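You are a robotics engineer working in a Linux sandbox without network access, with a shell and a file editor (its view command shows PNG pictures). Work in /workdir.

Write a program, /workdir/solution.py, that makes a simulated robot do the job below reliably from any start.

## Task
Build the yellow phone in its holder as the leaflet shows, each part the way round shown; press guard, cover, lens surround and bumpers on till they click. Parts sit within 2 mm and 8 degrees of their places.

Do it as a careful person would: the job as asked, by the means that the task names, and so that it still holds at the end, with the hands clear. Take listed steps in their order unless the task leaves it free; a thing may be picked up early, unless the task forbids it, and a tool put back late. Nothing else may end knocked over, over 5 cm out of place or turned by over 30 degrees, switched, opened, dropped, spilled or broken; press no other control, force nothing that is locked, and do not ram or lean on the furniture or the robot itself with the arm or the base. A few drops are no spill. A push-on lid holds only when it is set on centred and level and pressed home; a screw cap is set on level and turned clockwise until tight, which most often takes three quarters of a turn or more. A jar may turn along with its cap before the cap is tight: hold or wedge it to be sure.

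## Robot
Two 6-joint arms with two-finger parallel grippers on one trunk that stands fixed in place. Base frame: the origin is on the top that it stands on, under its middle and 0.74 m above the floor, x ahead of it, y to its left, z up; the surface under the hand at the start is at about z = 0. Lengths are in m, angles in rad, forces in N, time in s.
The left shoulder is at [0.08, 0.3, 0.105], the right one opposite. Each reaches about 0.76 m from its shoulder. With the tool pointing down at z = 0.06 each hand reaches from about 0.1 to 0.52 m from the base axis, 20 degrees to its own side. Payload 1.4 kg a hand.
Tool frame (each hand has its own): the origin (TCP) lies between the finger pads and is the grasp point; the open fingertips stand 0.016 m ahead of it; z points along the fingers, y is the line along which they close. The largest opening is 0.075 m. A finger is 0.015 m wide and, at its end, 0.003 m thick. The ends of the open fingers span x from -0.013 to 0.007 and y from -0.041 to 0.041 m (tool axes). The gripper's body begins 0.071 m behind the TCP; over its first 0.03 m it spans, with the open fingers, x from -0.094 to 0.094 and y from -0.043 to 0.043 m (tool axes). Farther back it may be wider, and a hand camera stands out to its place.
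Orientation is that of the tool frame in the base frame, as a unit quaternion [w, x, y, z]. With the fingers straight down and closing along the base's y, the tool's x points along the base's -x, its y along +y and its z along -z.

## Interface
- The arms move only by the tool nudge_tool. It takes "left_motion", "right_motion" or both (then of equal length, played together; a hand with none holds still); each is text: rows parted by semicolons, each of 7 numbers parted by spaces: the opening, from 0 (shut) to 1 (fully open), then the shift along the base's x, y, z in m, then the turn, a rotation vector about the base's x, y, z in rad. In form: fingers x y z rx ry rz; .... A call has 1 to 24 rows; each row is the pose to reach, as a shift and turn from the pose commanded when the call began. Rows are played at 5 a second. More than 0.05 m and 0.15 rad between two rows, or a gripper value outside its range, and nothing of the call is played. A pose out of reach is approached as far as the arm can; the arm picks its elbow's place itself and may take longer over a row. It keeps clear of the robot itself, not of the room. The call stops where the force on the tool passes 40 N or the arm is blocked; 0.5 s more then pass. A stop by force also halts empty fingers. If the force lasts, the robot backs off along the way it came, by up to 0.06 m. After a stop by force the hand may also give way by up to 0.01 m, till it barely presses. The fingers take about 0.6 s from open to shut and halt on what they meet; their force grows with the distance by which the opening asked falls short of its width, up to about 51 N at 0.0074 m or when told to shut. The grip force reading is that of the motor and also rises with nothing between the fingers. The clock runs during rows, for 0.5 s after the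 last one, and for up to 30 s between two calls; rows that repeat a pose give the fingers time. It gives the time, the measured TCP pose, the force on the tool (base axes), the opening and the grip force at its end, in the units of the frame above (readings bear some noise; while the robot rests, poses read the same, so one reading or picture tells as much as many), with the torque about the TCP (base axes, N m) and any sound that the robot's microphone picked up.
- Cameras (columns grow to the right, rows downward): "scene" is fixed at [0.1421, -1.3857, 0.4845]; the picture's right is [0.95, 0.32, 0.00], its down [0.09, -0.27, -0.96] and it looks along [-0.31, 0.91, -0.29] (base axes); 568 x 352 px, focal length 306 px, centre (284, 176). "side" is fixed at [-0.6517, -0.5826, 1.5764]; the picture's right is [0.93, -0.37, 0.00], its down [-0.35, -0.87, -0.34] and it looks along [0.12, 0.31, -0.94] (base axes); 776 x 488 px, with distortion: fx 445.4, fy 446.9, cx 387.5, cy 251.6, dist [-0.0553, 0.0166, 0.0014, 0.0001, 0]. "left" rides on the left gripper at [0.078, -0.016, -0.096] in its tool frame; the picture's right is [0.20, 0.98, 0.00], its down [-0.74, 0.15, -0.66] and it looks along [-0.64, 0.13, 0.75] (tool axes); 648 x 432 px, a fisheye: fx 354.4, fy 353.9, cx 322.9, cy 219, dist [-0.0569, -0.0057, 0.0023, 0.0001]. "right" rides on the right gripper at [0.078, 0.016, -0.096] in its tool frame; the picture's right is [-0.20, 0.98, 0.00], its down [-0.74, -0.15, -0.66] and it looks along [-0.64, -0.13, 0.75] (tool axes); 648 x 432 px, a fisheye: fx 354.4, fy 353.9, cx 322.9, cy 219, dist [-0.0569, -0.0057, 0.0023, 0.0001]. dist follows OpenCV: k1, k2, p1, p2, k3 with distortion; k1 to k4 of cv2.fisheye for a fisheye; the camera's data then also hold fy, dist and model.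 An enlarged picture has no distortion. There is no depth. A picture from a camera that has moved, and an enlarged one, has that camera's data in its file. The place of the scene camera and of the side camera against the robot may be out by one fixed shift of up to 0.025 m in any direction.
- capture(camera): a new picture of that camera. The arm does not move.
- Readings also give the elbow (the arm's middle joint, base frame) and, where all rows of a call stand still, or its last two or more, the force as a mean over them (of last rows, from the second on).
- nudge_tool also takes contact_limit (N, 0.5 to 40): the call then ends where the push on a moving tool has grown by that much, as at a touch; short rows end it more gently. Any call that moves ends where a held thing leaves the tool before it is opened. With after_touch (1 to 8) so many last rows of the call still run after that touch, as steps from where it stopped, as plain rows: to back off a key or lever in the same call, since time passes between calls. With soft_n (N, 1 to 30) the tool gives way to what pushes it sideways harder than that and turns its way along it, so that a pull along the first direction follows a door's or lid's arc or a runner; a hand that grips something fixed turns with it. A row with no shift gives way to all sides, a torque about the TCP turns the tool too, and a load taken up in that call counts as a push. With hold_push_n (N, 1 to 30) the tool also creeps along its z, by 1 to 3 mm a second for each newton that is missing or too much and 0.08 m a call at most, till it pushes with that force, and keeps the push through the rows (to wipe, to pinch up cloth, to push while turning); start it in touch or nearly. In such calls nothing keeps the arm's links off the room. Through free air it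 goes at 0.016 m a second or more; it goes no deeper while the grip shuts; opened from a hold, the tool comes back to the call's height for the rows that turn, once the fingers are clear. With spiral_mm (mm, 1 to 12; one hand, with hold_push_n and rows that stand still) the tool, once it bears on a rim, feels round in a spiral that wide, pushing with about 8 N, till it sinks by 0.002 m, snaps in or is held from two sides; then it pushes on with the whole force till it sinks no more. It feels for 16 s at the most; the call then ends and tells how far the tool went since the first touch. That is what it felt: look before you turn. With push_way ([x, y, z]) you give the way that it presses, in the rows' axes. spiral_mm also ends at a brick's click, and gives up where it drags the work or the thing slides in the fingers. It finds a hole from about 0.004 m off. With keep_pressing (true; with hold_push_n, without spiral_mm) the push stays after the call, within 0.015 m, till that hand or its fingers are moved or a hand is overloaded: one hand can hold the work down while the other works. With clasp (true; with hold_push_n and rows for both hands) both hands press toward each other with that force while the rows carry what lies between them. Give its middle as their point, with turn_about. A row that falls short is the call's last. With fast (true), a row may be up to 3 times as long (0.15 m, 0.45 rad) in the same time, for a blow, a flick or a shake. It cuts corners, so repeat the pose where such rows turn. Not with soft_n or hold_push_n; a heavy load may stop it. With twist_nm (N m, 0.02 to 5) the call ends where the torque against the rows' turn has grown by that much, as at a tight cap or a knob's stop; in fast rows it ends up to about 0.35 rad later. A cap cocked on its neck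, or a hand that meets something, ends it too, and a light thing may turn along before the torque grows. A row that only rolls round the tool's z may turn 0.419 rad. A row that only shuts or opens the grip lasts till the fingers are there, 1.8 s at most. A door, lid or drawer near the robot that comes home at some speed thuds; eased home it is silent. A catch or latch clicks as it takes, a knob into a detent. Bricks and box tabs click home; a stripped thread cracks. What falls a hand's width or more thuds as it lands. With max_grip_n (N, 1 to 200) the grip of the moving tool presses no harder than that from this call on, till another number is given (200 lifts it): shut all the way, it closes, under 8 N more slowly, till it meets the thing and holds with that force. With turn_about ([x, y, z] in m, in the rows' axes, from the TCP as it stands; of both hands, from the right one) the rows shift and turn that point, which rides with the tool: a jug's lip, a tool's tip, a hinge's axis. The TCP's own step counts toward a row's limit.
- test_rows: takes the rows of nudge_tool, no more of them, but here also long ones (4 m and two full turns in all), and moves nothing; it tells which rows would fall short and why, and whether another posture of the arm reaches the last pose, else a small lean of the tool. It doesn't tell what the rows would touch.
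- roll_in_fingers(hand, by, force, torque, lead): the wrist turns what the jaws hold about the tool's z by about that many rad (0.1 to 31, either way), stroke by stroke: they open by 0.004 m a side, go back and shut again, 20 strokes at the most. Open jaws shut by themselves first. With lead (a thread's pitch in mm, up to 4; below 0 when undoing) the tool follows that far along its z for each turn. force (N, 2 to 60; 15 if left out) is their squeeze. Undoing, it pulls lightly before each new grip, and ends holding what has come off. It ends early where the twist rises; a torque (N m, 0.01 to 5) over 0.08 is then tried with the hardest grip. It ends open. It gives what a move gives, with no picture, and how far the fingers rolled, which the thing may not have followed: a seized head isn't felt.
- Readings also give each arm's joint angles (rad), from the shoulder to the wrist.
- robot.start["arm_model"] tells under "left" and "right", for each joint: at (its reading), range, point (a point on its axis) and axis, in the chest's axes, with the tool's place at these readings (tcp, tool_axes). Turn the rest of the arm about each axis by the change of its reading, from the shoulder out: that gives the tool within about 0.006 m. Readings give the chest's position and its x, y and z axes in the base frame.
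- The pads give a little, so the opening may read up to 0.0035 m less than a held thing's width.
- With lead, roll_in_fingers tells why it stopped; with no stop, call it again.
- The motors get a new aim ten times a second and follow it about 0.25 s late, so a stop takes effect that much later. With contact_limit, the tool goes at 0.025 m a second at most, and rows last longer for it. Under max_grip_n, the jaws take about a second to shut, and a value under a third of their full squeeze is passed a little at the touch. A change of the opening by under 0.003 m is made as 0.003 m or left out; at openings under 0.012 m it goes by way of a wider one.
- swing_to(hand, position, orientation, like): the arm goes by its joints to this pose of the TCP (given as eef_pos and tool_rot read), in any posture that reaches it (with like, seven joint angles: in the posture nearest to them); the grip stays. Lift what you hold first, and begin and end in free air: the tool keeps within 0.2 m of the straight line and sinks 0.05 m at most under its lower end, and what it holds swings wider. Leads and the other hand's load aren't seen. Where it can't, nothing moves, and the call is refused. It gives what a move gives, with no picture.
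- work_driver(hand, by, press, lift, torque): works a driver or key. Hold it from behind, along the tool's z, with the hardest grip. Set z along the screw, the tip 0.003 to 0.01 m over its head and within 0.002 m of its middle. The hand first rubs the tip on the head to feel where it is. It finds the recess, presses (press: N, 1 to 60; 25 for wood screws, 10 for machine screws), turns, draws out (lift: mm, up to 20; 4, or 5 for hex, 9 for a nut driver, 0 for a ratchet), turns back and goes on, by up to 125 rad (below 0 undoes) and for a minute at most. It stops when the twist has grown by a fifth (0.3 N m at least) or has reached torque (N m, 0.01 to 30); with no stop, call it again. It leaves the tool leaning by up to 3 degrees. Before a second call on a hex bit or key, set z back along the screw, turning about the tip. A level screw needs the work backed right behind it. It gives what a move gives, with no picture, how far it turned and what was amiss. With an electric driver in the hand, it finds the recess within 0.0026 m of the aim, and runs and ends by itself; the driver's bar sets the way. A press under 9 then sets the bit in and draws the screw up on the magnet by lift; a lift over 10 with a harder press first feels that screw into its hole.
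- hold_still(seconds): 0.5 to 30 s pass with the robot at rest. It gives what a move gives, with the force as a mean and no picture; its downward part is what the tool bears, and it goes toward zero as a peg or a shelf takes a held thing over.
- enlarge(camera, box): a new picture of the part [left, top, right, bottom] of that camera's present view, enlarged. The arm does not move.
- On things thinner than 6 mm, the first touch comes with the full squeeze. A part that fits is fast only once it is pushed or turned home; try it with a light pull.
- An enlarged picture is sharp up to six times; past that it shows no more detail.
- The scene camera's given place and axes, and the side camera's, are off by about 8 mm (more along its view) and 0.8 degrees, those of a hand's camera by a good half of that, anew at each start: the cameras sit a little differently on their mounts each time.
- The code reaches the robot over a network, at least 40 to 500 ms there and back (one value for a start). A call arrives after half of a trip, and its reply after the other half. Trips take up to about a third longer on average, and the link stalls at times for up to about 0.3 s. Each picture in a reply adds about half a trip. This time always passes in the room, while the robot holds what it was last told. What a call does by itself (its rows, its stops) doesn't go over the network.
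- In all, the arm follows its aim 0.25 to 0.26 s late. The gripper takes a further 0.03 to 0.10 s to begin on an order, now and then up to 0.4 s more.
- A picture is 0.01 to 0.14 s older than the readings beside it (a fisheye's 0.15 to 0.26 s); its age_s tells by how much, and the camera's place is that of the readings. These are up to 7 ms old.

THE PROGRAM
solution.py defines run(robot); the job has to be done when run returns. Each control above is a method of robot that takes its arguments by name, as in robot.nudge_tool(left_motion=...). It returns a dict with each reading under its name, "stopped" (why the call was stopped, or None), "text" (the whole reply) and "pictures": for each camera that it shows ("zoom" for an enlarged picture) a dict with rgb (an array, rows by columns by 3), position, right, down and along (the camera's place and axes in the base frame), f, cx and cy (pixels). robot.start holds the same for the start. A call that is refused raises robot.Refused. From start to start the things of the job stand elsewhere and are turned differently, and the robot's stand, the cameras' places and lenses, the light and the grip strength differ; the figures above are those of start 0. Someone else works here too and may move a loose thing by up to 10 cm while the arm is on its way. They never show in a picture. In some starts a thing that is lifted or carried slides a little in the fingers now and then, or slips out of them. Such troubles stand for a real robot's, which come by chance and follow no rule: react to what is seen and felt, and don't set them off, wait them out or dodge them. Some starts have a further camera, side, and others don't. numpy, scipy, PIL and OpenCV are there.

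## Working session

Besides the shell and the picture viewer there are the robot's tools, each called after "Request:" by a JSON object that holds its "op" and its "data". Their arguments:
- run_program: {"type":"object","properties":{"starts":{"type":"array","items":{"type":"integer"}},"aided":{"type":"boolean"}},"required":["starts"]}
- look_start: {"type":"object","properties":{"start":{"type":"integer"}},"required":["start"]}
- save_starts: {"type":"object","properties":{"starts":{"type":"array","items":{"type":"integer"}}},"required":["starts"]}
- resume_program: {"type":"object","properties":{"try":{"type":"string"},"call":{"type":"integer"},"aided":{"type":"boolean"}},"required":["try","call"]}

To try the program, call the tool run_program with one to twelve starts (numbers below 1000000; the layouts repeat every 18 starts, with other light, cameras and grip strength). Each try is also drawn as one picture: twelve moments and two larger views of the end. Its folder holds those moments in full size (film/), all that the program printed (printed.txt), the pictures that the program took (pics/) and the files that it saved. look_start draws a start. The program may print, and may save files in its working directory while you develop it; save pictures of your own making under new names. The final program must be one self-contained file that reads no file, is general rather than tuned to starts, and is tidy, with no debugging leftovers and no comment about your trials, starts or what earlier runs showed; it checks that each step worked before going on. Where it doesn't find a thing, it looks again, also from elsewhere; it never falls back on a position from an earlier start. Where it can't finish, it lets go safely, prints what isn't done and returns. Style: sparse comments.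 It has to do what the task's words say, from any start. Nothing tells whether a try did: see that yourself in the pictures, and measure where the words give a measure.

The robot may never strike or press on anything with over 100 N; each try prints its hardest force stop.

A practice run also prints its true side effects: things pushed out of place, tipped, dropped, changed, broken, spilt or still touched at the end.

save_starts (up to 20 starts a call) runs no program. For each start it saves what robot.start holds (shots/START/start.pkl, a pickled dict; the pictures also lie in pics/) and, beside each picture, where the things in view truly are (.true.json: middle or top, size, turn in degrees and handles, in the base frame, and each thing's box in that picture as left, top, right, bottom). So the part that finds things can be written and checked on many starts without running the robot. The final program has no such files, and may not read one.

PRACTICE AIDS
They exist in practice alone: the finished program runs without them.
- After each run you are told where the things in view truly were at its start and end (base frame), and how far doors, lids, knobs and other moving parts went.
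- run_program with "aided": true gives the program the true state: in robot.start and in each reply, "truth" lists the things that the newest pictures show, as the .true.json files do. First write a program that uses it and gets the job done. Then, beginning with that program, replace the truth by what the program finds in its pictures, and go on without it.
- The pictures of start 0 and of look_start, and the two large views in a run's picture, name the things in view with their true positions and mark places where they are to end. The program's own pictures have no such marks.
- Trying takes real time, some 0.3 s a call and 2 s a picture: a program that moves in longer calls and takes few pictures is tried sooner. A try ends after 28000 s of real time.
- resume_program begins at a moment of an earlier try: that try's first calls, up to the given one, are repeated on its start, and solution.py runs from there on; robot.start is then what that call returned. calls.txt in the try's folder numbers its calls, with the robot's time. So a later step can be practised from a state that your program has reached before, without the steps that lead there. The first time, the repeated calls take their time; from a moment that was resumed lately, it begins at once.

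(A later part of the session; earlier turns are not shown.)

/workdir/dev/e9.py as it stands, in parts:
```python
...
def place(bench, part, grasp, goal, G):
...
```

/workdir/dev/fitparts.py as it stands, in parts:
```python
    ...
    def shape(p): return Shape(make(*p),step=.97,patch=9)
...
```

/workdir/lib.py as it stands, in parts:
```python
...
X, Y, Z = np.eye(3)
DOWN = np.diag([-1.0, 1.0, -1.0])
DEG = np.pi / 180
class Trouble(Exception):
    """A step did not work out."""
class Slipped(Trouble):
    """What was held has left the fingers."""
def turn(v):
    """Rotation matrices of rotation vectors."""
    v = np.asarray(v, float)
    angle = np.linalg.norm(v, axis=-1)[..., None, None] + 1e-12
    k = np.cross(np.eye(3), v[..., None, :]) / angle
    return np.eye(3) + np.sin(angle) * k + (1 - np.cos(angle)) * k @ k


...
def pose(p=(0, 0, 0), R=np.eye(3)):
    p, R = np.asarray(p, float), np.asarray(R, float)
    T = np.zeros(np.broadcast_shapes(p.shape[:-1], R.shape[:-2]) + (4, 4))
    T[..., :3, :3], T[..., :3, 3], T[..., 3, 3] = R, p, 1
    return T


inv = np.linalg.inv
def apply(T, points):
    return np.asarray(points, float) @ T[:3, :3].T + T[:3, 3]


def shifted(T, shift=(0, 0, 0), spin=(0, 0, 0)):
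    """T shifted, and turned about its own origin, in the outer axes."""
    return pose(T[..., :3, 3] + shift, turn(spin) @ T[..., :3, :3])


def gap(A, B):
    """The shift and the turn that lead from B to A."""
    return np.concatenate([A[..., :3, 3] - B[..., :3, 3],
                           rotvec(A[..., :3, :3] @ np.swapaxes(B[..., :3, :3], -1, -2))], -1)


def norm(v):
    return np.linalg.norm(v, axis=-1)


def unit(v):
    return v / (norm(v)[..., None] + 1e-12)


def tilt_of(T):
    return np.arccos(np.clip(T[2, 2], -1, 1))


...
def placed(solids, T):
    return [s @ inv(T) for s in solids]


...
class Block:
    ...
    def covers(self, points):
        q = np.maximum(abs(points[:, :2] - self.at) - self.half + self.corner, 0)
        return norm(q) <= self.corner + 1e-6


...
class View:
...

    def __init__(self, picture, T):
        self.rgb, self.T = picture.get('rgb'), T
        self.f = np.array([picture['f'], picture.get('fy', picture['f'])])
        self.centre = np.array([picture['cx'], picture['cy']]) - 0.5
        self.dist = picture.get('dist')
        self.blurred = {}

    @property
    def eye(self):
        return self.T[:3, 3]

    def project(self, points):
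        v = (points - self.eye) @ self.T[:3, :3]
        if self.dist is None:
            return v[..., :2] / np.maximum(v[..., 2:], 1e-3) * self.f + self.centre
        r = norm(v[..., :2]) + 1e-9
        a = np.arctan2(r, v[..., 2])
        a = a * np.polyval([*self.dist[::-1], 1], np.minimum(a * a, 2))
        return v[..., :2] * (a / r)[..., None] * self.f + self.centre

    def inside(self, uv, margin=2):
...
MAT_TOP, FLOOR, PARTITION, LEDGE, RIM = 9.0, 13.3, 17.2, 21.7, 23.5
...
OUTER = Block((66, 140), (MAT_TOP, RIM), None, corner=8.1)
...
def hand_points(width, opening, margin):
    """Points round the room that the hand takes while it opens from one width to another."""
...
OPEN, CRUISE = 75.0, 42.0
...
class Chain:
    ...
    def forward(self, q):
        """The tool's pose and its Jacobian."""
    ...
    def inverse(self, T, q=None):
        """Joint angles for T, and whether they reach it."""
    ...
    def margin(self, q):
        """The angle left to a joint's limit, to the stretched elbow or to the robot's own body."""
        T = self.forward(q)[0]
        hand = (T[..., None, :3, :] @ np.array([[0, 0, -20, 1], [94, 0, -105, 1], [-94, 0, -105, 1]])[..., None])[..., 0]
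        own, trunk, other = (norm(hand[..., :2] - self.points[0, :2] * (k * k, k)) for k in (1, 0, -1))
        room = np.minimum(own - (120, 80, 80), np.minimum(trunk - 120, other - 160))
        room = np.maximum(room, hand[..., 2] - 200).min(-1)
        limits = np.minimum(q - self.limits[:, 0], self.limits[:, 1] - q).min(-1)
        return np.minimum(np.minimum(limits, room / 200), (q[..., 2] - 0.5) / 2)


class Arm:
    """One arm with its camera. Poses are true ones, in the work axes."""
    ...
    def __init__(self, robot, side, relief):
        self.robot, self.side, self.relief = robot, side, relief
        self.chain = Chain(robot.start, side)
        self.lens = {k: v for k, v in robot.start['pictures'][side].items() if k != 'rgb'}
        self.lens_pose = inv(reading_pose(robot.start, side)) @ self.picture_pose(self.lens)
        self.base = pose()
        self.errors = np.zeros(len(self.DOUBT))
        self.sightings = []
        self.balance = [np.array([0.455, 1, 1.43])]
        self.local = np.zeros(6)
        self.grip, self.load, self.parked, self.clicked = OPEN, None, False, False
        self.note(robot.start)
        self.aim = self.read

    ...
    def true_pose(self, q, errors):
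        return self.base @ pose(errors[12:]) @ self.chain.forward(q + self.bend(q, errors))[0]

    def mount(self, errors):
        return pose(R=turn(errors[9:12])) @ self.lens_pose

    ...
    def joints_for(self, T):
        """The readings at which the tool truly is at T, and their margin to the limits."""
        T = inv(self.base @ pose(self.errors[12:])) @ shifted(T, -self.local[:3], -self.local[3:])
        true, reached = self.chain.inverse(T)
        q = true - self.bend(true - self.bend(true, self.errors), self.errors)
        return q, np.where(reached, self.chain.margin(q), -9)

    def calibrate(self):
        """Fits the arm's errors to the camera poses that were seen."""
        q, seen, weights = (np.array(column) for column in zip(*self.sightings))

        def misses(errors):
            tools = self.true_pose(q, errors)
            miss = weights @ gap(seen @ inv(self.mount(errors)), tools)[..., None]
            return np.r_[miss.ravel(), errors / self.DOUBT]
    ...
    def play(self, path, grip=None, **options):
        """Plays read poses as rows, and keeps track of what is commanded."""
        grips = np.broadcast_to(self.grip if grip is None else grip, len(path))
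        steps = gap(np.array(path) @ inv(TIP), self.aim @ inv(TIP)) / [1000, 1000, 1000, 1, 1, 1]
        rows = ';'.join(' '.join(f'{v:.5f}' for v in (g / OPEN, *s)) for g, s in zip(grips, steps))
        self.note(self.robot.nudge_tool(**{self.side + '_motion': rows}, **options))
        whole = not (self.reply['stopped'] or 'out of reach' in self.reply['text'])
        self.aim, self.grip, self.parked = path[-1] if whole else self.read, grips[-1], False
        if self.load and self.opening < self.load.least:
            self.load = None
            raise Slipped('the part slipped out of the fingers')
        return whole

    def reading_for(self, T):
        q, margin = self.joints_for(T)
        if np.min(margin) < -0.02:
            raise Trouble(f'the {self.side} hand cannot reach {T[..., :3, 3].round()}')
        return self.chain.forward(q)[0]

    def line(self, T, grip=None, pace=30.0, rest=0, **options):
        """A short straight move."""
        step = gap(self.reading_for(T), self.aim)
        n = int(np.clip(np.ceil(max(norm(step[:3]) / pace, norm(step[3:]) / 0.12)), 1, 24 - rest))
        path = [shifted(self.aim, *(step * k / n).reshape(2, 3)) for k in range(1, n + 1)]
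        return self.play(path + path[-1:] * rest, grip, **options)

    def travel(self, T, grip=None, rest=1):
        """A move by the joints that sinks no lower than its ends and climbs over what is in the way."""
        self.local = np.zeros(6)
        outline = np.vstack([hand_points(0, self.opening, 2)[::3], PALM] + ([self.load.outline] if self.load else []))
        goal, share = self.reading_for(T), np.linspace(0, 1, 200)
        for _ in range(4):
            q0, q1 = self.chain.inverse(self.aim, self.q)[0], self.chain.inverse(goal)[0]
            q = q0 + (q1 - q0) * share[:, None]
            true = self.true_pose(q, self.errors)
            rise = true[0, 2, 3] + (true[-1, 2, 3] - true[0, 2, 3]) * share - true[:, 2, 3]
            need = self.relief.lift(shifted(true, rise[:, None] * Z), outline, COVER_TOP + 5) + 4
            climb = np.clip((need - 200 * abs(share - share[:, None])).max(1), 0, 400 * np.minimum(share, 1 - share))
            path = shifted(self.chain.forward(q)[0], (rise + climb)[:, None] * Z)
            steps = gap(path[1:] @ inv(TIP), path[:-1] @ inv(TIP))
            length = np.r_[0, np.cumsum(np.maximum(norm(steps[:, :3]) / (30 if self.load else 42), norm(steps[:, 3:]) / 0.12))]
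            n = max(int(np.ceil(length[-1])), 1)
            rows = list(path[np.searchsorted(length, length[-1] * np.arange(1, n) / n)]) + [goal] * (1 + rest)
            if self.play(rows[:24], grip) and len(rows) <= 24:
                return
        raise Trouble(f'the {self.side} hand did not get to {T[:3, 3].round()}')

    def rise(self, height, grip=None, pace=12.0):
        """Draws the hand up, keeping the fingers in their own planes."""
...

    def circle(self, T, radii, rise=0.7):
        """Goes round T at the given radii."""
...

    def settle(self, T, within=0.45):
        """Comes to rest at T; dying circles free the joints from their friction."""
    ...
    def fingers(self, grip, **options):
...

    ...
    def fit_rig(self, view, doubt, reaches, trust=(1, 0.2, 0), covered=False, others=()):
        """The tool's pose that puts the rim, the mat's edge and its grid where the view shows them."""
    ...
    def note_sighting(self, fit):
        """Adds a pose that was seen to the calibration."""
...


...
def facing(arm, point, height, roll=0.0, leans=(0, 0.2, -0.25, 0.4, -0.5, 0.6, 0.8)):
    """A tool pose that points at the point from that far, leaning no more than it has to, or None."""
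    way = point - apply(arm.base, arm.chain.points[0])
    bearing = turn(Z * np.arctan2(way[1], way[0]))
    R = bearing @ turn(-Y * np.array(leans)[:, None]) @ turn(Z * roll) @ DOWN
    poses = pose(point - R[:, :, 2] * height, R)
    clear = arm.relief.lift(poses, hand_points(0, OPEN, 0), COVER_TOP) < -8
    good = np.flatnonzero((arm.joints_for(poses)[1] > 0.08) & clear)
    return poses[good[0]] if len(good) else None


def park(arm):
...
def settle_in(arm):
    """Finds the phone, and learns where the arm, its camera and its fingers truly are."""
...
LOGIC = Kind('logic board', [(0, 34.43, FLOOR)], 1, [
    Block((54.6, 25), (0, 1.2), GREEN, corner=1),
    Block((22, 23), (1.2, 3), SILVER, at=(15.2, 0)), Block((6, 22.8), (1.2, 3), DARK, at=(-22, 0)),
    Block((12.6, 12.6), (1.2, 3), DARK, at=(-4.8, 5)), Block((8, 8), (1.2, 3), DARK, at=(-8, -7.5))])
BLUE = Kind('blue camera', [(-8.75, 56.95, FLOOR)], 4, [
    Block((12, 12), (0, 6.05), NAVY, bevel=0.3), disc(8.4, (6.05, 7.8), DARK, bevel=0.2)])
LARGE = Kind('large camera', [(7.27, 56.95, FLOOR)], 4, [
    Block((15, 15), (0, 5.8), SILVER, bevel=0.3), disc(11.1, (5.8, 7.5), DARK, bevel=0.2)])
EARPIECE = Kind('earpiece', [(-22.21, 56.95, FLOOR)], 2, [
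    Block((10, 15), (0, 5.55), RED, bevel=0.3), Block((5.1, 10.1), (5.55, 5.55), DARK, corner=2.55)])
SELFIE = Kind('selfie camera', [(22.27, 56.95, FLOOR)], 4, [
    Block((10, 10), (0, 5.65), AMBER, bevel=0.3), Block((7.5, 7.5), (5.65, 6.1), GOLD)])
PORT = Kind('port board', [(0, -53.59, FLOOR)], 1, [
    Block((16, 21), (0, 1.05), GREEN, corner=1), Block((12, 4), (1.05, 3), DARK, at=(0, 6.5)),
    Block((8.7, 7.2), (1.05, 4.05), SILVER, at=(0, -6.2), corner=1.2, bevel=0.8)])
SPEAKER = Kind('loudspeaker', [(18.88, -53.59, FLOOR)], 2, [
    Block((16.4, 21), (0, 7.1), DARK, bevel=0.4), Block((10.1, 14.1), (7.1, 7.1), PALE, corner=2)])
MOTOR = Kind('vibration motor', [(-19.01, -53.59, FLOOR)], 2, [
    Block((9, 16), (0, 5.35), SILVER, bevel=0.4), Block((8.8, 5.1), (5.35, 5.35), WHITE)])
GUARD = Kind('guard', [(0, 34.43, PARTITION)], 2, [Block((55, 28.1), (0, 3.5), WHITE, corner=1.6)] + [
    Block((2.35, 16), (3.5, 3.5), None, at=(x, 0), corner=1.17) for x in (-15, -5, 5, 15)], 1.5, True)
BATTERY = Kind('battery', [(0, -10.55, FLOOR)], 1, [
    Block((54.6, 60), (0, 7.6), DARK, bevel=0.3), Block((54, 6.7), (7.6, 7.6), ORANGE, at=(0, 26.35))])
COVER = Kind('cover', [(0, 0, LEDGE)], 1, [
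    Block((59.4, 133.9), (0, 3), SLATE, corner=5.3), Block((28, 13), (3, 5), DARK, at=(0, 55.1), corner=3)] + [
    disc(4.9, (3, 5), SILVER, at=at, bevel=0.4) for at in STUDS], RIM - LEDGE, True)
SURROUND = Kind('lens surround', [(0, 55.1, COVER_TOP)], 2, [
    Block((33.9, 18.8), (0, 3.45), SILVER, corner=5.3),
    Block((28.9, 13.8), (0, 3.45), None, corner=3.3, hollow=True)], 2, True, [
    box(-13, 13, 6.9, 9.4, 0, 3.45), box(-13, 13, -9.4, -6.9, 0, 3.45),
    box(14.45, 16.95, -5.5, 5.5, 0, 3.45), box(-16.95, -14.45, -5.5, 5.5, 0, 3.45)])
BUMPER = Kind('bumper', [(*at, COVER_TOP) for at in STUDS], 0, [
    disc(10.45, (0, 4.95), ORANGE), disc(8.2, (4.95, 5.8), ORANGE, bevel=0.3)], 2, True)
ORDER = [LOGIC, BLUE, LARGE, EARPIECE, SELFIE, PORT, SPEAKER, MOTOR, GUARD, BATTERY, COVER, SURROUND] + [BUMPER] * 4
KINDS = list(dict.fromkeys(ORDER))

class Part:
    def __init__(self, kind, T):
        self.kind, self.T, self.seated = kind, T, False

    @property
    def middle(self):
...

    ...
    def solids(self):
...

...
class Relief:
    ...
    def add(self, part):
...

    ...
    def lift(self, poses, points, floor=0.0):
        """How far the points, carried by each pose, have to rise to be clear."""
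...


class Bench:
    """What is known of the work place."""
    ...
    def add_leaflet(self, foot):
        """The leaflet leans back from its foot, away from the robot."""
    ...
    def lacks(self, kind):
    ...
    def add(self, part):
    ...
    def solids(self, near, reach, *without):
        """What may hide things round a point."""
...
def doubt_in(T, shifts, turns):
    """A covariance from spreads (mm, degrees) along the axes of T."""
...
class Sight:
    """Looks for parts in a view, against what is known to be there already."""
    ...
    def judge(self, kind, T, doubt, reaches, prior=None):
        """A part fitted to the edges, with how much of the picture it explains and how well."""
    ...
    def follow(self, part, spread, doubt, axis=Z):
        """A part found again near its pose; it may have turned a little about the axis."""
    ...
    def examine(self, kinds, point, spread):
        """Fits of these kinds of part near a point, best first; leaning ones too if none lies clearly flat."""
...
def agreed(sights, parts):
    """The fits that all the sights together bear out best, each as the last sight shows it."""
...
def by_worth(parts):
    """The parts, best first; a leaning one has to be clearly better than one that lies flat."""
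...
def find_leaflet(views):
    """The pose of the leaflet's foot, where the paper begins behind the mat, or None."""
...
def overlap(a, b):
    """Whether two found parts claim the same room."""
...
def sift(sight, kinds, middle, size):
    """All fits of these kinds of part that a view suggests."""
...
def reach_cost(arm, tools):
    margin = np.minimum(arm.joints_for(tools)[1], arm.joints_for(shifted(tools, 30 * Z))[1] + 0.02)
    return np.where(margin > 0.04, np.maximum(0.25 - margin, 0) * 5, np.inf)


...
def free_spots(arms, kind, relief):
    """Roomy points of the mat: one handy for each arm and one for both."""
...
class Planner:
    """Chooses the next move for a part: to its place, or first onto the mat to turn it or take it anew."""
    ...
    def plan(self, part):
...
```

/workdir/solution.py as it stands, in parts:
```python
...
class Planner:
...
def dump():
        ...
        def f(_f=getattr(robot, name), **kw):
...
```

```bash
cd /workdir && python3 - <<'E'
s=open('src/e_arm.py').read()
old=s[s.index("        hand = (T[..., None"):s.index("        room = np.maximum(room, hand")]
s=s.replace(old,'''        hand = np.array([(0, 0, 0), (0, 0, -62), (94, 0, -105), (-94, 0, -105)]) @ np.swapaxes(T[..., :3, :3], -1, -2)
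        hand += T[..., None, :3, 3]
        own, trunk, other = (norm(hand[..., :2] - self.points[0, :2] * (k * k, k)) for k in (1, 0, -1))
        room = np.minimum(own - (84, 118, 72, 100), np.minimum(trunk - 115, other - (84, 98, 72, 116)))
''')
s=s.replace("        self.sightings = []\n","        self.sightings, self.barred = [], []\n")
s=s.replace('''        return q, np.where(reached, self.chain.margin(q), -9)
''','''        for bar in self.barred:
            reached = reached & ((norm(T[..., :2, 3] - bar[:2, 3]) > 25) | ((T * bar)[..., :3, :3].sum((-1, -2)) < 2.85))
        return q, np.where(reached, self.chain.margin(q), -9)

    def bar(self, T):
        """Notes that the robot would not take a pose."""
        self.barred.append(inv(self.base @ pose(self.errors[12:])) @ T)
        raise Trouble(f'the {self.side} hand did not get to {T[:3, 3].round()}')
''')
s=s.replace('''                return
        raise Trouble(f'the {self.side} hand did not get to {T[:3, 3].round()}')
''','''                return
        self.bar(T)
''')
s=s.replace("if np.min(margin) < -0.02:","if -9 < np.min(margin) < -0.1 or not self.chain.inverse(self.chain.forward(q)[0])[1]:")
s=s.replace("if -9 < np.min(margin) < -0.1 or not self.chain.inverse(self.chain.forward(q)[0])[1]:","if margin < -0.1:")
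# keep the bars out of joints_for, so that a hand can always leave a barred pose
s=s.replace('''        for bar in self.barred:
            reached = reached & ((norm(T[..., :2, 3] - bar[:2, 3]) > 25) | ((T * bar)[..., :3, :3].sum((-1, -2)) < 2.85))
        return q, np.where(reached, self.chain.margin(q), -9)
''','''        return q, np.where(reached, self.chain.margin(q), -9)

    def ease(self, T):
        """The margin at poses; there is none near a pose that the robot would not take."""
        margin = self.joints_for(T)[1]
        for bar in self.barred:
            margin[(norm(T[:, :2, 3] - bar[:2, 3]) < 25) & ((T * bar)[:, :3, :3].sum((1, 2)) > 2.85)] = -9
        return margin
''').replace("self.barred.append(inv(self.base @ pose(self.errors[12:])) @ T)","self.barred.append(T)").replace('''        """Notes that the robot would not take a pose."""
''','')
open('src/e_arm.py','w').write(s)
s=open('src/f_locate.py').read()
s=s.replace("(arm.joints_for(poses)[1] > 0.08)","(arm.ease(poses) > 0.08)")
open('src/f_locate.py','w').write(s)
s=open('src/j_plan.py').read()
s=s.replace("np.minimum(arm.joints_for(tools)[1], arm","np.minimum(arm.ease(tools), arm")
s+='''

def pressing_pose(arm, part, relief, beside):
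    """A tool pose and opening with which the fingertips bear on the part's top and on nothing beside it."""
    kind = part.kind
    opening = 13.4 * (kind is SURROUND)
    way = part.middle - apply(arm.base, arm.chain.points[0])
    leans = np.arange(-4, 5)[:, None] * 8 * DEG * unit(np.cross(Z, way))
    rolls = turn(Z * np.arange(0, 360, 180 if opening else 15)[:, None] * DEG) @ DOWN
    R = (turn(Y * leans @ Y[:, None] * np.ones(3) * Y if opening else leans)[:, None] @ rolls).reshape(-1, 3, 3)
    R = R[np.isfinite(reach_cost(arm, pose(part.middle, R)))]
    shifts = np.stack(np.mgrid[-2:3, -2:3, :1], -1).reshape(-1, 3) * 1.2 * (not opening)
    # A leaning fingertip touches with its lowest corner, which is to come down near the middle.
    low = R[:, :, 0] * np.clip(-R[:, 2, :1] * 30, -5, 5)
    tools = pose(part.middle + shifts[:, None] - low, R).reshape(-1, 4, 4)
    if not len(tools):
        return None, opening
    tools = shifted(tools, relief.lift(tools, hand_points(opening - 0.6, opening, 0))[:, None] * Z)
    room = np.array([beside.lift(tools, hand_points(opening - 0.6, opening, margin)) < -0.3 for margin in (0.3, 1, 2, 3)])
    cost = (reach_cost(arm, tools) + 6 * (1 + tools[:, 2, 2]) ** 0.5 + 0.4 * np.repeat(norm(shifts), len(R))
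            + 0.4 * norm(gap(tools, arm.tool)[:, 3:]) - room.sum(0) - 5 * room[0])
    return tools[cost.argmin()], opening
'''
s=s.replace("turn(Y * leans @ Y[:, None] * np.ones(3) * Y if opening else leans)","turn(leans)").replace("8 * DEG * unit(np.cross(Z, way))","8 * DEG * (Y if opening else unit(np.cross(Z, way)))")
open('src/j_plan.py','w').write(s)
E
cat > src/k_work.py <<'E'


class Job:
    """Both arms and what they know of the bench."""

    TILES = [np.array([x, y, MAT_TOP]) for y in (0, 140, 280, -140, -280) for x in (155, 25, -105, -235)]

    def __init__(self, robot):
        self.bench = Bench()
        self.arms = [Arm(robot, side, self.bench.fixed) for side in ('left', 'right')]
        self.refuted = []

    def go(self, arm, T, grip=None):
        """Rises, crosses over and comes down to T, with the other arm out of the way."""
        for other in self.arms:
            if other is not arm:
                park(other)
        step = gap(T, arm.tool)
        if norm(step[:2]) > 6 or norm(step[3:]) > 0.1:
            if arm.tool[2, 3] < CRUISE - 3:
                arm.rise(CRUISE - arm.tool[2, 3])
            arm.travel(shifted(T, max(CRUISE - T[2, 3], 0) * Z), grip, rest=0)
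        if not arm.line(T, grip, pace=10, rest=1):
            arm.bar(T)

    def nearest(self, point):
        return sorted(self.arms, key=lambda arm: norm(point - apply(arm.base, arm.chain.points[0])) + 60 * arm.parked)

    def face(self, point, height, rolls):
        """Brings a hand to look at a point; gives its arm, or None."""
        for arm in self.nearest(point):
            for roll in rolls:
                T = facing(arm, point, height, roll)
                if T is not None:
                    try:
                        self.go(arm, T, OPEN)
                        return arm
                    except Trouble:
                        continue
        return None

    def look(self, arm, point, radius, rough, *without):
        """An enlarged view round a point. What it shows of the phone or the mat corrects the hand's pose."""
        view = arm.look(point, radius)
        others = self.bench.solids(point, 2 * radius, *without)
        if arm.load:
            others += placed(arm.load.part.kind.shape.solids, arm.tool @ arm.load.hold)
        covered = any(part.seated and part.kind is COVER for part in self.bench.parts)
        doubt, reaches = ([3, 3, 2.5] + [0.5 * DEG] * 3, (7, 4, 2, 1, 0.5)) if rough else (
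            [1, 1, 1] + [0.2 * DEG] * 3, (2, 1, 0.5))
        trust = (1, 0, 0) if OUTER.covers(point[None])[0] and radius < 100 else (1, 0.3, 0.6)
        fit = arm.fit_rig(view, doubt, reaches, trust, covered, others)
        trace('  rig %.2f' % fit.support, fit.count, gap(fit.T, arm.tool)[:3], gap(fit.T, arm.tool)[3:] / DEG, 'sd', np.sqrt(np.diag(fit.covariance))[:3])  #DBG
        arm.height_known = fit.count > 30 and fit.support > 0.4 and fit.covariance[2, 2] < 0.25
        if fit.count > 30 and fit.support > 0.4:
            if rough and fit.count > 80 and len(arm.sightings) < 30:
                arm.note_sighting(fit)
            arm.local = gap(fit.T, arm.true_pose(arm.q, arm.errors))
        view.T = arm.camera
        return view

    def adopt(self, found):
        """Takes the best finds for the parts that are not yet known."""
        for part in by_worth(found):
            if self.bench.lacks(part.kind) and not any(overlap(part, other) for other in self.bench.parts) and not any(
                    other.kind is part.kind and overlap(part, other) for other in self.refuted):
                self.bench.add(part)
                trace('  adopt', describe(part))  #DBG

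    def survey(self):
        """Finds the phone with both hands, then the leaflet and the parts."""
        for arm in self.arms:
            park(arm)
        views = []
        for arm, other, tiles in zip(self.arms, self.arms[::-1], (self.TILES[:12], self.TILES[12:])):
            park(other)
            settle_in(arm)
            for point in tiles + self.TILES[:4] * (arm is self.arms[1]):
                poses = [T for roll in (0, 1.3, -1.3) if (T := facing(arm, point, 150, roll)) is not None]
                if poses and not any(norm(point - seen) < 1 for _, seen, _ in views):
                    try:
                        self.go(arm, poses[0])
                    except Trouble:
                        continue
                    views.append((arm, point, self.look(arm, point, 110, True)))
                    log('tile', arm, views[-1][2], P=point)  #DBG
        foot = find_leaflet([view for _, _, view in views])
        trace('leaflet', foot is not None and foot[:2, 3])  #DBG
        if foot is not None:
            self.bench.add_leaflet(foot)
        self.adopt([part for arm, point, view in views
                    for part in sift(Sight(view, arm, self.bench), KINDS, point, (340, 340))])

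    def search(self, kind, near):
        """Looks for a part, first near a point and then ever farther from it."""
        found = []
        tiles = sorted(self.TILES + [point + (65, 70, 0) for point in self.TILES], key=lambda point: norm(point - near))
        for point in [np.r_[near[:2], MAT_TOP]] + tiles:
            rolls = np.roll((0, 1.3, -1.3), len(self.refuted))
            if arm := self.face(point, 150, rolls):
                sight = Sight(self.look(arm, point, 110, True), arm, self.bench)
                found += [part for part in sift(sight, [kind], point, (340, 340))
                          if not any(other.kind is kind and overlap(part, other) for other in self.refuted)]
                log('search', arm, sight.view, P=point, parts=found[-3:])  #DBG
                if any(part.sure for part in found):
                    break
        self.adopt(by_worth(found)[:1] if any(part.sure for part in found) else found)

    def inspect(self, part):
        """Has a close look at a part, from more sides if in doubt. Gives it as it truly lies, or None."""
        kind, point = part.kind, part.middle
        self.bench.parts.remove(part)
        rivals = [other for other in KINDS if 0.6 < other.radius / kind.radius < 1.6 and (
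            self.bench.lacks(other) or any(known.kind is other and not known.sure for known in self.bench.parts))]
        sights, guesses, best = [], [], None
        for rolls in ((0, 0.7, -0.7), (1.3, 1.8, 0.7), (-1.3, -1.8, -0.7)):
            if arm := self.face(point, 55, rolls):
                sights.append(Sight(self.look(arm, point, max(60, kind.radius + 20), True), arm, self.bench))
                guesses += sights[-1].examine(rivals, point, 4 + kind.radius / 8)[:6]
                best = next(iter(by_worth(agreed(sights, guesses) if sights[1:] else guesses)), None)
                trace('  inspect', describe(best))  #DBG
                log('inspect', arm, sights[-1].view, parts=[best])  #DBG
                if not best or best.flat and best.sure and best.support > (0.65 if best.T[2, 2] > 0 or sights[1:] else 0.8):
                    break
        if best and best.support > 0.4 and best.share > 0:
            if not self.bench.lacks(best.kind):
                self.bench.parts.remove(min((known for known in self.bench.parts if known.kind is best.kind and not known.seated),
                                            key=lambda known: known.worth))
            self.bench.add(best)
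            if best.kind is kind:
                return best
        self.refuted.append(part)
        return None

    def feel_ground(self, arm, T):
        """Learns the hand's height by touching what lies under the open fingers at T."""
        relief, tips = self.bench.relief(), hand_points(arm.opening - 0.6, arm.opening, 0)
        for depth in range(5, 14, 4):
            arm.line(shifted(T, (relief.lift(T, tips) - depth) * Z), pace=2, rest=1)
            if arm.read[2, 3] - arm.aim[2, 3] > 3:
                trace('  ground', relief.lift(arm.tool, tips))  #DBG
                arm.local[2] += relief.lift(arm.tool, tips)
                return

    def track(self, arm, move, rough):
        """Finds the part anew from the hand that is about to take it."""
        part = move.part
        sight = Sight(self.look(arm, part.middle, max(60, part.kind.radius + 15), rough, part), arm, self.bench, [part])
        shift, spin = (3, 4) if rough else (1.5, 2)
        doubt = doubt_in(pose(), (shift, shift, 0.05), (0.1, 0.1, spin)) if part.flat else doubt_in(
            pose(), (shift, shift, 0.5), [spin] * 3)
        seen = sight.follow(part, 2 * shift, doubt)
        trace('  track', describe(seen), gap(seen.T, part.T)[:3], gap(seen.T, part.T)[3:] / DEG)  #DBG
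        log('track', arm, sight.view, parts=[seen])  #DBG
        if seen.support < 0.35 or seen.share < -0.1 or seen.T[:3, 2] @ part.T[:3, 2] < 0.7:
            raise Trouble(f'the {part.kind.name} is not as it was')
        part.T = seen.T
        return part.T @ inv(move.hold)

    def pick(self, move):
        arm, part = move.arm, move.part
        tool = part.T @ inv(move.hold)
        up = unit(Z - tool[:3, 1] * tool[2, 1])
        self.go(arm, shifted(tool, 18 * up), move.opening)
        tool = self.track(arm, move, True)
        arm.settle(shifted(tool, (part.kind.size[2] + 5) * up), 1)
        tool = self.track(arm, move, False)
        if not arm.line(tool, pace=3):
            arm.bar(tool)
        if part.flat and not arm.height_known and part.bottom < 1:
            self.feel_ground(arm, tool)
        for _ in range(4):
            arm.settle(tool)
            tool = self.track(arm, move, False)
            miss = gap(tool, arm.tool)[:3] @ tool[:3, :3]
            trace('  miss', miss)  #DBG
            if (abs(miss) < (1, 0.9, 0.45 if part.kind.chunky else 0.35)).all():
                break
        arm.fingers(0, max_grip_n=12 if part.kind is BUMPER else 200)
        arm.fingers(0)
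        trace('  held', arm.opening, move.width)  #DBG
        if not move.least < arm.opening < move.width + 1.5:
            raise Trouble(f'the fingers did not get hold of the {part.kind.name}')
        # The pads have centred the part and squared it to themselves.
        hold = inv(arm.tool) @ part.T
        way = hold[:3, :3] @ move.hold[1, :3]
        hold = shifted(hold, spin=np.cross(way, Y) * (Z + X if part.kind.symmetry else X))
        move.hold = shifted(hold, -apply(hold, part.kind.body.z[1] / 2 * Z)[1] * Y)
        arm.load = move
        self.bench.parts.remove(part)
        arm.rise(8, pace=4)

    def in_hand(self, arm, move, view, prior, rough):
        """The hold as the view shows it."""
        part, tool = Part(move.part.kind, arm.tool @ move.hold), arm.tool
        sight = Sight(view, arm, self.bench)
        if rough:
            seen = sight.follow(part, 4, doubt_in(tool, (1.5, 0.3, 1.5), (0.5, 6, 0.7)), tool[:3, 1])
            slide = gap(seen.T, part.T)
            if norm(slide[:3]) > 1.2 or norm(slide[3:]) > 3 * DEG:
                prior = inv(tool) @ seen.T
            trace('  slide', describe(seen), slide[:3], slide[3:] / DEG)  #DBG
            part = seen
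        seen = sight.judge(part.kind, part.T, doubt_in(tool, (0.4, 0.25, 0.25), (0.3, 0.6, 0.6)), (1, 0.6, 0.4), tool @ prior)
        move.hold = inv(tool) @ seen.T
        trace('  in hand', describe(seen), gap(move.hold, prior)[:3], gap(move.hold, prior)[3:] / DEG)  #DBG
        log('in hand', arm, view, parts=[seen])  #DBG
        return prior

    def let_go(self, arm):
        """Opens just enough. Fingers that jam on something would lift it, so they try again higher up."""
        move, opening = arm.load, min(arm.load.width + 2.6, OPEN)
        for _ in range(4):
            move.part.T, arm.load = arm.tool @ move.hold, None
            arm.fingers(opening, max_grip_n=200)
            arm.fingers(opening)
            if arm.opening > opening - 0.8:
                break
            trace('  JAMMED', arm.opening, opening)  #DBG
            arm.fingers(0)
            arm.rise(2, pace=1)
        self.bench.parts.append(move.part)
        arm.rise(14, pace=3)

    def stage(self, move):
        """Sets the held part down on the mat."""
        arm, relief = move.arm, self.bench.relief()
        self.go(arm, shifted(move.goal @ inv(move.hold), 10 * Z))
        view = self.look(arm, arm.tool[:3, 3], 65, True)
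        self.in_hand(arm, move, view, move.hold, True)
        goal = move.goal if tilt_of(move.goal @ inv(move.hold) @ DOWN4) < 41 * DEG else arm.tool @ move.hold
        tool = goal @ inv(move.hold)
        points = np.vstack([move.outline, hand_points(move.width, move.width + 3, 0)])
        tool = shifted(tool, relief.lift(tool, points) * Z)
        arm.settle(shifted(tool, 2 * Z), 1)
        arm.line(shifted(tool, -1.2 * Z), pace=1, rest=1)
        self.let_go(arm)

    def insert(self, move):
        """Lines the held part up over its place, and lowers it in or lets it drop the last bit."""
        arm, kind, goal = move.arm, move.part.kind, move.goal
        relief, prior, radius = self.bench.relief(), move.hold, view_radius(kind, goal)
        height = max(kind.mouth, move.drop(relief)) + 7
        self.go(arm, shifted(goal @ inv(move.hold), height * Z))
        for k in range(6):
            view = self.look(arm, goal[:3, 3] + 5 * Z, radius, k == 0)
            prior = self.in_hand(arm, move, view, prior, k == 0)
            miss = gap(shifted(goal, height * Z), arm.tool @ move.hold)
            trace('  miss', miss[:3], miss[3:] / DEG)  #DBG
            if k and norm(miss[:2]) + abs(miss[5]) * kind.radius / 2 < 0.3 + 0.06 * k and abs(miss[2]) < 0.6:
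                break
            drop = move.drop(relief)
            height = max(kind.mouth, drop) + 0.7
            arm.settle(shifted(goal @ inv(move.hold), height * Z), 0.35)
        trace('  drop', drop, 'mouth', kind.mouth)  #DBG
        if drop < kind.mouth - 0.5:
            tool = shifted(goal @ inv(move.hold), drop * Z)
            arm.circle(shifted(tool, -1.5 * Z), np.r_[0, 1, 2, 2.5, np.linspace(3, 0, 12)], 0.15)
            if drop > 0.5:
                arm.circle(shifted(tool, 0.3 * Z), np.linspace(2, 0, 8))
        self.let_go(arm)

    def seat(self, arm, part, goal):
        """Presses a part home, rubbing it about if it sits too high, and checks that it is in."""
        kind, point, radius = part.kind, goal[:3, 3] + 3 * Z, view_radius(part.kind, goal)
        sight = Sight(self.look(arm, point, radius, False, part), arm, self.bench, [part])
        start = Part(kind, shifted(goal, kind.clicks * Z))
        seen = sight.follow(start, 3, doubt_in(goal, (1.5, 1.5, 0.7), (4, 4, 4)))
        off = gap(seen.T, goal)
        trace('  left', describe(seen), off[:3], off[3:] / DEG)  #DBG
        log('left', arm, sight.view, parts=[seen])  #DBG
        part.T = goal
        if seen.support < 0.3 or norm(off[:2]) > 4.5:
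            raise Trouble(f'the {kind.name} is not at its place')
        top, opening = pressing_pose(arm, part, self.bench.relief(), self.bench.relief(part))
        if top is None:
            raise Trouble(f'no way to press the {kind.name}')
        self.go(arm, shifted(top, 9 * Z), opening)
        self.look(arm, point, radius, True)
        arm.settle(shifted(top, (3 + kind.clicks) * Z), 0.7)
        for rub in (0, 4, 6):
            if rub:
                arm.circle(shifted(top, -4 * Z), np.r_[1, 2, 3, [rub] * 6, np.linspace(rub, 0, 12)], 0)
            arm.line(shifted(top, -5 * Z), pace=2, rest=1)
            if kind.clicks:
                for depth in range(13, 56, 7):
                    if not arm.clicked:
                        arm.line(shifted(top, -depth * Z), pace=3, rest=1)
                arm.line(shifted(top, -4 * Z), pace=8, rest=1)
            view = self.look(arm, point, radius, False)
            high = arm.tool[2, 3] - top[2, 3]
            trace('  pressed', rub, 'high %.2f' % high, gap(arm.tool, top)[:2], arm.clicked)  #DBG
            log('pressed', arm, view, parts=[part])  #DBG
            part.seated = arm.clicked if kind.clicks else abs(high) < 1.1
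            if part.seated:
                break
        arm.rise(16, pace=5)
        if not part.seated:
            raise Trouble(f'the {kind.name} did not go home')

    def free_hands(self):
        """Sets down what a hand still holds, and lifts it clear."""
        for arm in self.arms:
            if arm.load:
                part = arm.load.part
                spot = min(free_spots([arm], part.kind, self.bench.relief()), key=lambda spot: norm(spot - arm.tool[:3, 3]))
                arm.load.goal = pose(spot + 5 * Z, (arm.tool @ arm.load.hold)[:3, :3])
                self.stage(arm.load)
            elif not arm.parked and arm.tool[2, 3] < CRUISE - 3:
                arm.fingers(max(arm.grip, min(arm.opening + 4, OPEN)) if arm.opening > 3 else arm.grip, max_grip_n=200)
                arm.rise(CRUISE - arm.tool[2, 3], pace=6)

    def install(self, kind, place):
        near = place[:3, 3]
        for _ in range(14):
            try:
                self.free_hands()
                loose = [part for part in self.bench.parts if part.kind is kind and not part.seated]
                if not loose:
                    self.search(kind, near)
                    continue
                part = min(loose, key=lambda part: norm(part.middle - place[:3, 3]))
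                near = part.middle
                if not (part := self.inspect(part)):
                    continue
                if not (move := Planner(self.arms, self.bench, part, place).plan(part)):
                    raise Trouble(f'no way to take the {kind.name}')
                trace('=====', kind.name, move.arm.side, 'final' if move.final else 'relay', 'cost %.1f' % move.cost, 'hold', move.hold[:3, 3], 'tilts', 180 - tilt_of(part.T @ inv(move.hold)) / DEG, 180 - tilt_of(move.goal @ inv(move.hold)) / DEG, move.width, move.opening, move.goal[:3, 3])  #DBG
                self.pick(move)
                move.arm.clicked = False
                if not move.final:
                    self.stage(move)
                    continue
                self.insert(move)
                self.seat(move.arm, part, move.goal)
                return
            except Slipped as trouble:
                near = trouble.args[1]
                print(f'{kind.name}: {trouble.args[0]}')
                trace('!!!', trouble)  #DBG
            except Trouble as trouble:
                print(f'{kind.name}: {trouble}')
                trace('!!!', trouble)  #DBG
        raise Trouble(f'the {kind.name} is not in its place')


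def view_radius(kind, goal):
    """Wide enough to show the part and the nearer end of the phone."""
    return max(45, kind.radius + 15, 92 - abs(goal[1, 3]))


def run(robot):
    job = Job(robot)
    steps = [(kind, place) for kind in KINDS for place in kind.places]
    try:
        job.survey()
        while steps:
            job.install(*steps[0])
            steps.pop(0)
    except (Trouble, robot.Refused) as trouble:
        print(f'Gave up: {trouble}. Not built in:', ', '.join(kind.name for kind, _ in steps))
    job.free_hands()
    for arm in job.arms:
        park(arm)
E
python3 - <<'E'
s=open('/workdir/src/k_work.py').read()
s=s.replace("tilt_of(move.goal @ inv(move.hold) @ DOWN4) < 41 * DEG","tilt_of(move.goal @ inv(move.hold)) > 139 * DEG")
open('/workdir/src/k_work.py','w').write(s)
s=open('/workdir/src/e_arm.py').read()
s=s.replace("raise Slipped('the part slipped out of the fingers')","raise Slipped('it slipped out of the fingers', self.tool[:3, 3])")
s=s.replace("self.grip, self.load, self.parked, self.clicked = OPEN, None, False, False","self.grip, self.load = OPEN, None\n        self.parked = self.clicked = self.height_known = False")
open('/workdir/src/e_arm.py','w').write(s)
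s=open('/workdir/src/h_bench.py').read()
s=s.replace("self.kind, self.T, self.seated = kind, T, False\n","self.kind, self.T, self.seated = kind, T, False\n        self.worth = self.share = self.support = 0.0\n")
s=s.replace('''    @property
    def flat(self):''','''    @property
    def sure(self):
        return self.seated or self.support > 0.5 and self.worth > 20 * self.kind.radius

    @property
    def flat(self):''')
open('/workdir/src/h_bench.py','w').write(s)
s=open('/workdir/src/g_parts.py').read()
s=s.replace("ORDER = [LOGIC, BLUE, LARGE, EARPIECE, SELFIE, PORT, SPEAKER, MOTOR, GUARD, BATTERY, COVER, SURROUND] + [BUMPER] * 4\nKINDS = list(dict.fromkeys(ORDER))","# In the leaflet's order.\nKINDS = [LOGIC, BLUE, LARGE, EARPIECE, SELFIE, PORT, SPEAKER, MOTOR, GUARD, BATTERY, COVER, SURROUND, BUMPER]")
open('/workdir/src/g_parts.py','w').write(s)
s=open('/workdir/dev/off.py').read()
s=s.replace("NAMES=","ORDER=KINDS+[BUMPER]*3\nNAMES=",1)
open('/workdir/dev/off.py','w').write(s)
E
cat > dev/common.py <<'E'


import pickle, time, traceback
np.set_printoptions(precision=2, suppress=True, linewidth=220)
TRACE = open('trace.txt', 'w'); LOGF = open('log.pkl', 'wb'); COUNT = [0, 0]; T0 = time.time()
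def trace(*a):
    print(*a, file=TRACE, flush=True)
def describe(p):
    if p is None: return 'none'
    return '%s %s t%.0f y%.0f w%.0f sh%.2f su%.2f' % (p.kind.name, p.middle.round(1), tilt_of(p.T) / DEG, np.arctan2(p.T[1, 0], p.T[0, 0]) / DEG, p.worth, p.share, p.support)
def log(tag, arm, view, parts=(), **kw):
    jpg = cv2.imencode('.png', view.rgb, [cv2.IMWRITE_PNG_COMPRESSION, 1])[1]
    bench = JOB[0].bench
    pickle.dump(dict(tag=tag, side=arm.side, png=jpg, cam=(dict(f=view.f[0], fy=view.f[1], cx=view.centre[0] + .5, cy=view.centre[1] + .5, dist=view.dist), view.T),
                     tool=view.T @ inv(arm.mount(arm.errors)), opening=arm.opening, parts=[(p.kind.name, p.T) for p in parts if p], balance=np.median(arm.balance, 0),
                     bench=[(p.kind.name, p.T, p.seated) for p in bench.parts], stands=bench.stands, leaflet=bench.leaflet, **kw), LOGF); LOGF.flush()
    trace('  [pic %d %s]' % (COUNT[0], tag)); COUNT[0] += 1
_play = Arm.play
def _traced_play(self, path, grip=None, **options):
    whole = 'slip'
    try:
        whole = _play(self, path, grip, **options)
        return whole
    finally:
        off = gap(path[-1], self.read)
        extra = [l for l in self.reply['text'].split('\n') if l and not l.startswith(('left_', 'right_', 'chest', 'clock', 'left joints', 'right joints'))]
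        trace('.%.0f' % self.reply['clock'], self.side[0], len(path), options or '', self.tool[:3, 3].round(1), 'off', off[:3].round(1), (off[3:] / DEG).round(1), 'F', self.force, 'op %.1f' % self.opening,
              '' if whole is True else 'BROKEN', extra or '')
Arm.play = _traced_play
JOB = []
_init = Job.__init__
def _job_init(self, robot):
    _init(self, robot); JOB.append(self)
Job.__init__ = _job_init
_run = run
def run(robot):
    try:
        _run(robot)
    except Exception:
        trace(traceback.format_exc()); raise
    finally:
        trace('END real %.0f s, cpu %.0f s' % (time.time() - T0, time.process_time()))
E
cat > build.sh <<'E'
#!/bin/bash
# ./build.sh                -> final solution.py (lines tagged #DBG removed)
# ./build.sh dev/common.py  -> solution.py with tracing
cd /workdir; cat src/*.py | grep -v '#DBG' > lib.py
if [ $# -eq 0 ]; then cp lib.py solution.py; else cat src/*.py "$@" > solution.py; fi
python3 -m py_compile solution.py && wc -l solution.py
E
./build.sh dev/common.py; python3 dev/t7.py 6 16 | cut -c1-900; python3 -m pyflakes lib.py 2>&1 | head
```

```text
1913 solution.py
6 [370. -10.] 9s logi:l3.8/d4.1/t0,0 blue(90):l4.7/d0.0/t0,0>l4.5/d0.0/t39,38>l0.8/d2.5/t0,0 larg(180):l6.0/d0.0/t32,31>r5.5/d0.0/t39,38>l4.5/d0.0/t39,38>l2.5/d3.5/t8,8 earp:l5.4/d6.1/t0,0 self:l3.6/d4.7/t0,0 port:r3.5/d3.6/t0,0 loud:r5.5/d6.2/t16,16 vibr:r0.8/d2.4/t0,0 guar:l2.0/d1.1/t8,8 batt:r1.3/d2.8/t0,0 cove:r4.2/d1.9/t24,24 lens:r1.3/d0.4/t16,16 bump:r1.5/d0.0/t16,16 bump:l0.9/d0.0/t0,0 bump:r0.9/d0.0/t0,0 bump:r3.2/d0.0/t24,24
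16 [ 370. -110.] 8s logi:l5.7/d5.2/t16,16 blue(180):r5.6/d0.0/t39,38>l4.3/d0.1/t39,38>r0.8/d2.5/t0,0 larg(54):r5.6/d0.0/t16,20>r4.6/d0.0/t39,38>r2.3/d3.4/t0,0 earp:r4.7/d6.1/t0,0 self:l5.4/d5.8/t16,16 port:r3.5/d3.6/t0,0 loud:r3.3/d4.5/t0,0 vibr:r0.8/d2.4/t0,0 guar:l3.0/d0.8/t24,24 batt:r1.0/d2.8/t0,0 cove:r2.2/d0.7/t0,0 lens:r0.9/d0.4/t8,8 bump:r1.0/d0.0/t8,8 bump:r0.9/d0.0/t0,0 bump:r1.3/d0.0/t0,0 bump:r4.4/d0.0/t39,39
python3.13: No module named pyflakes
```

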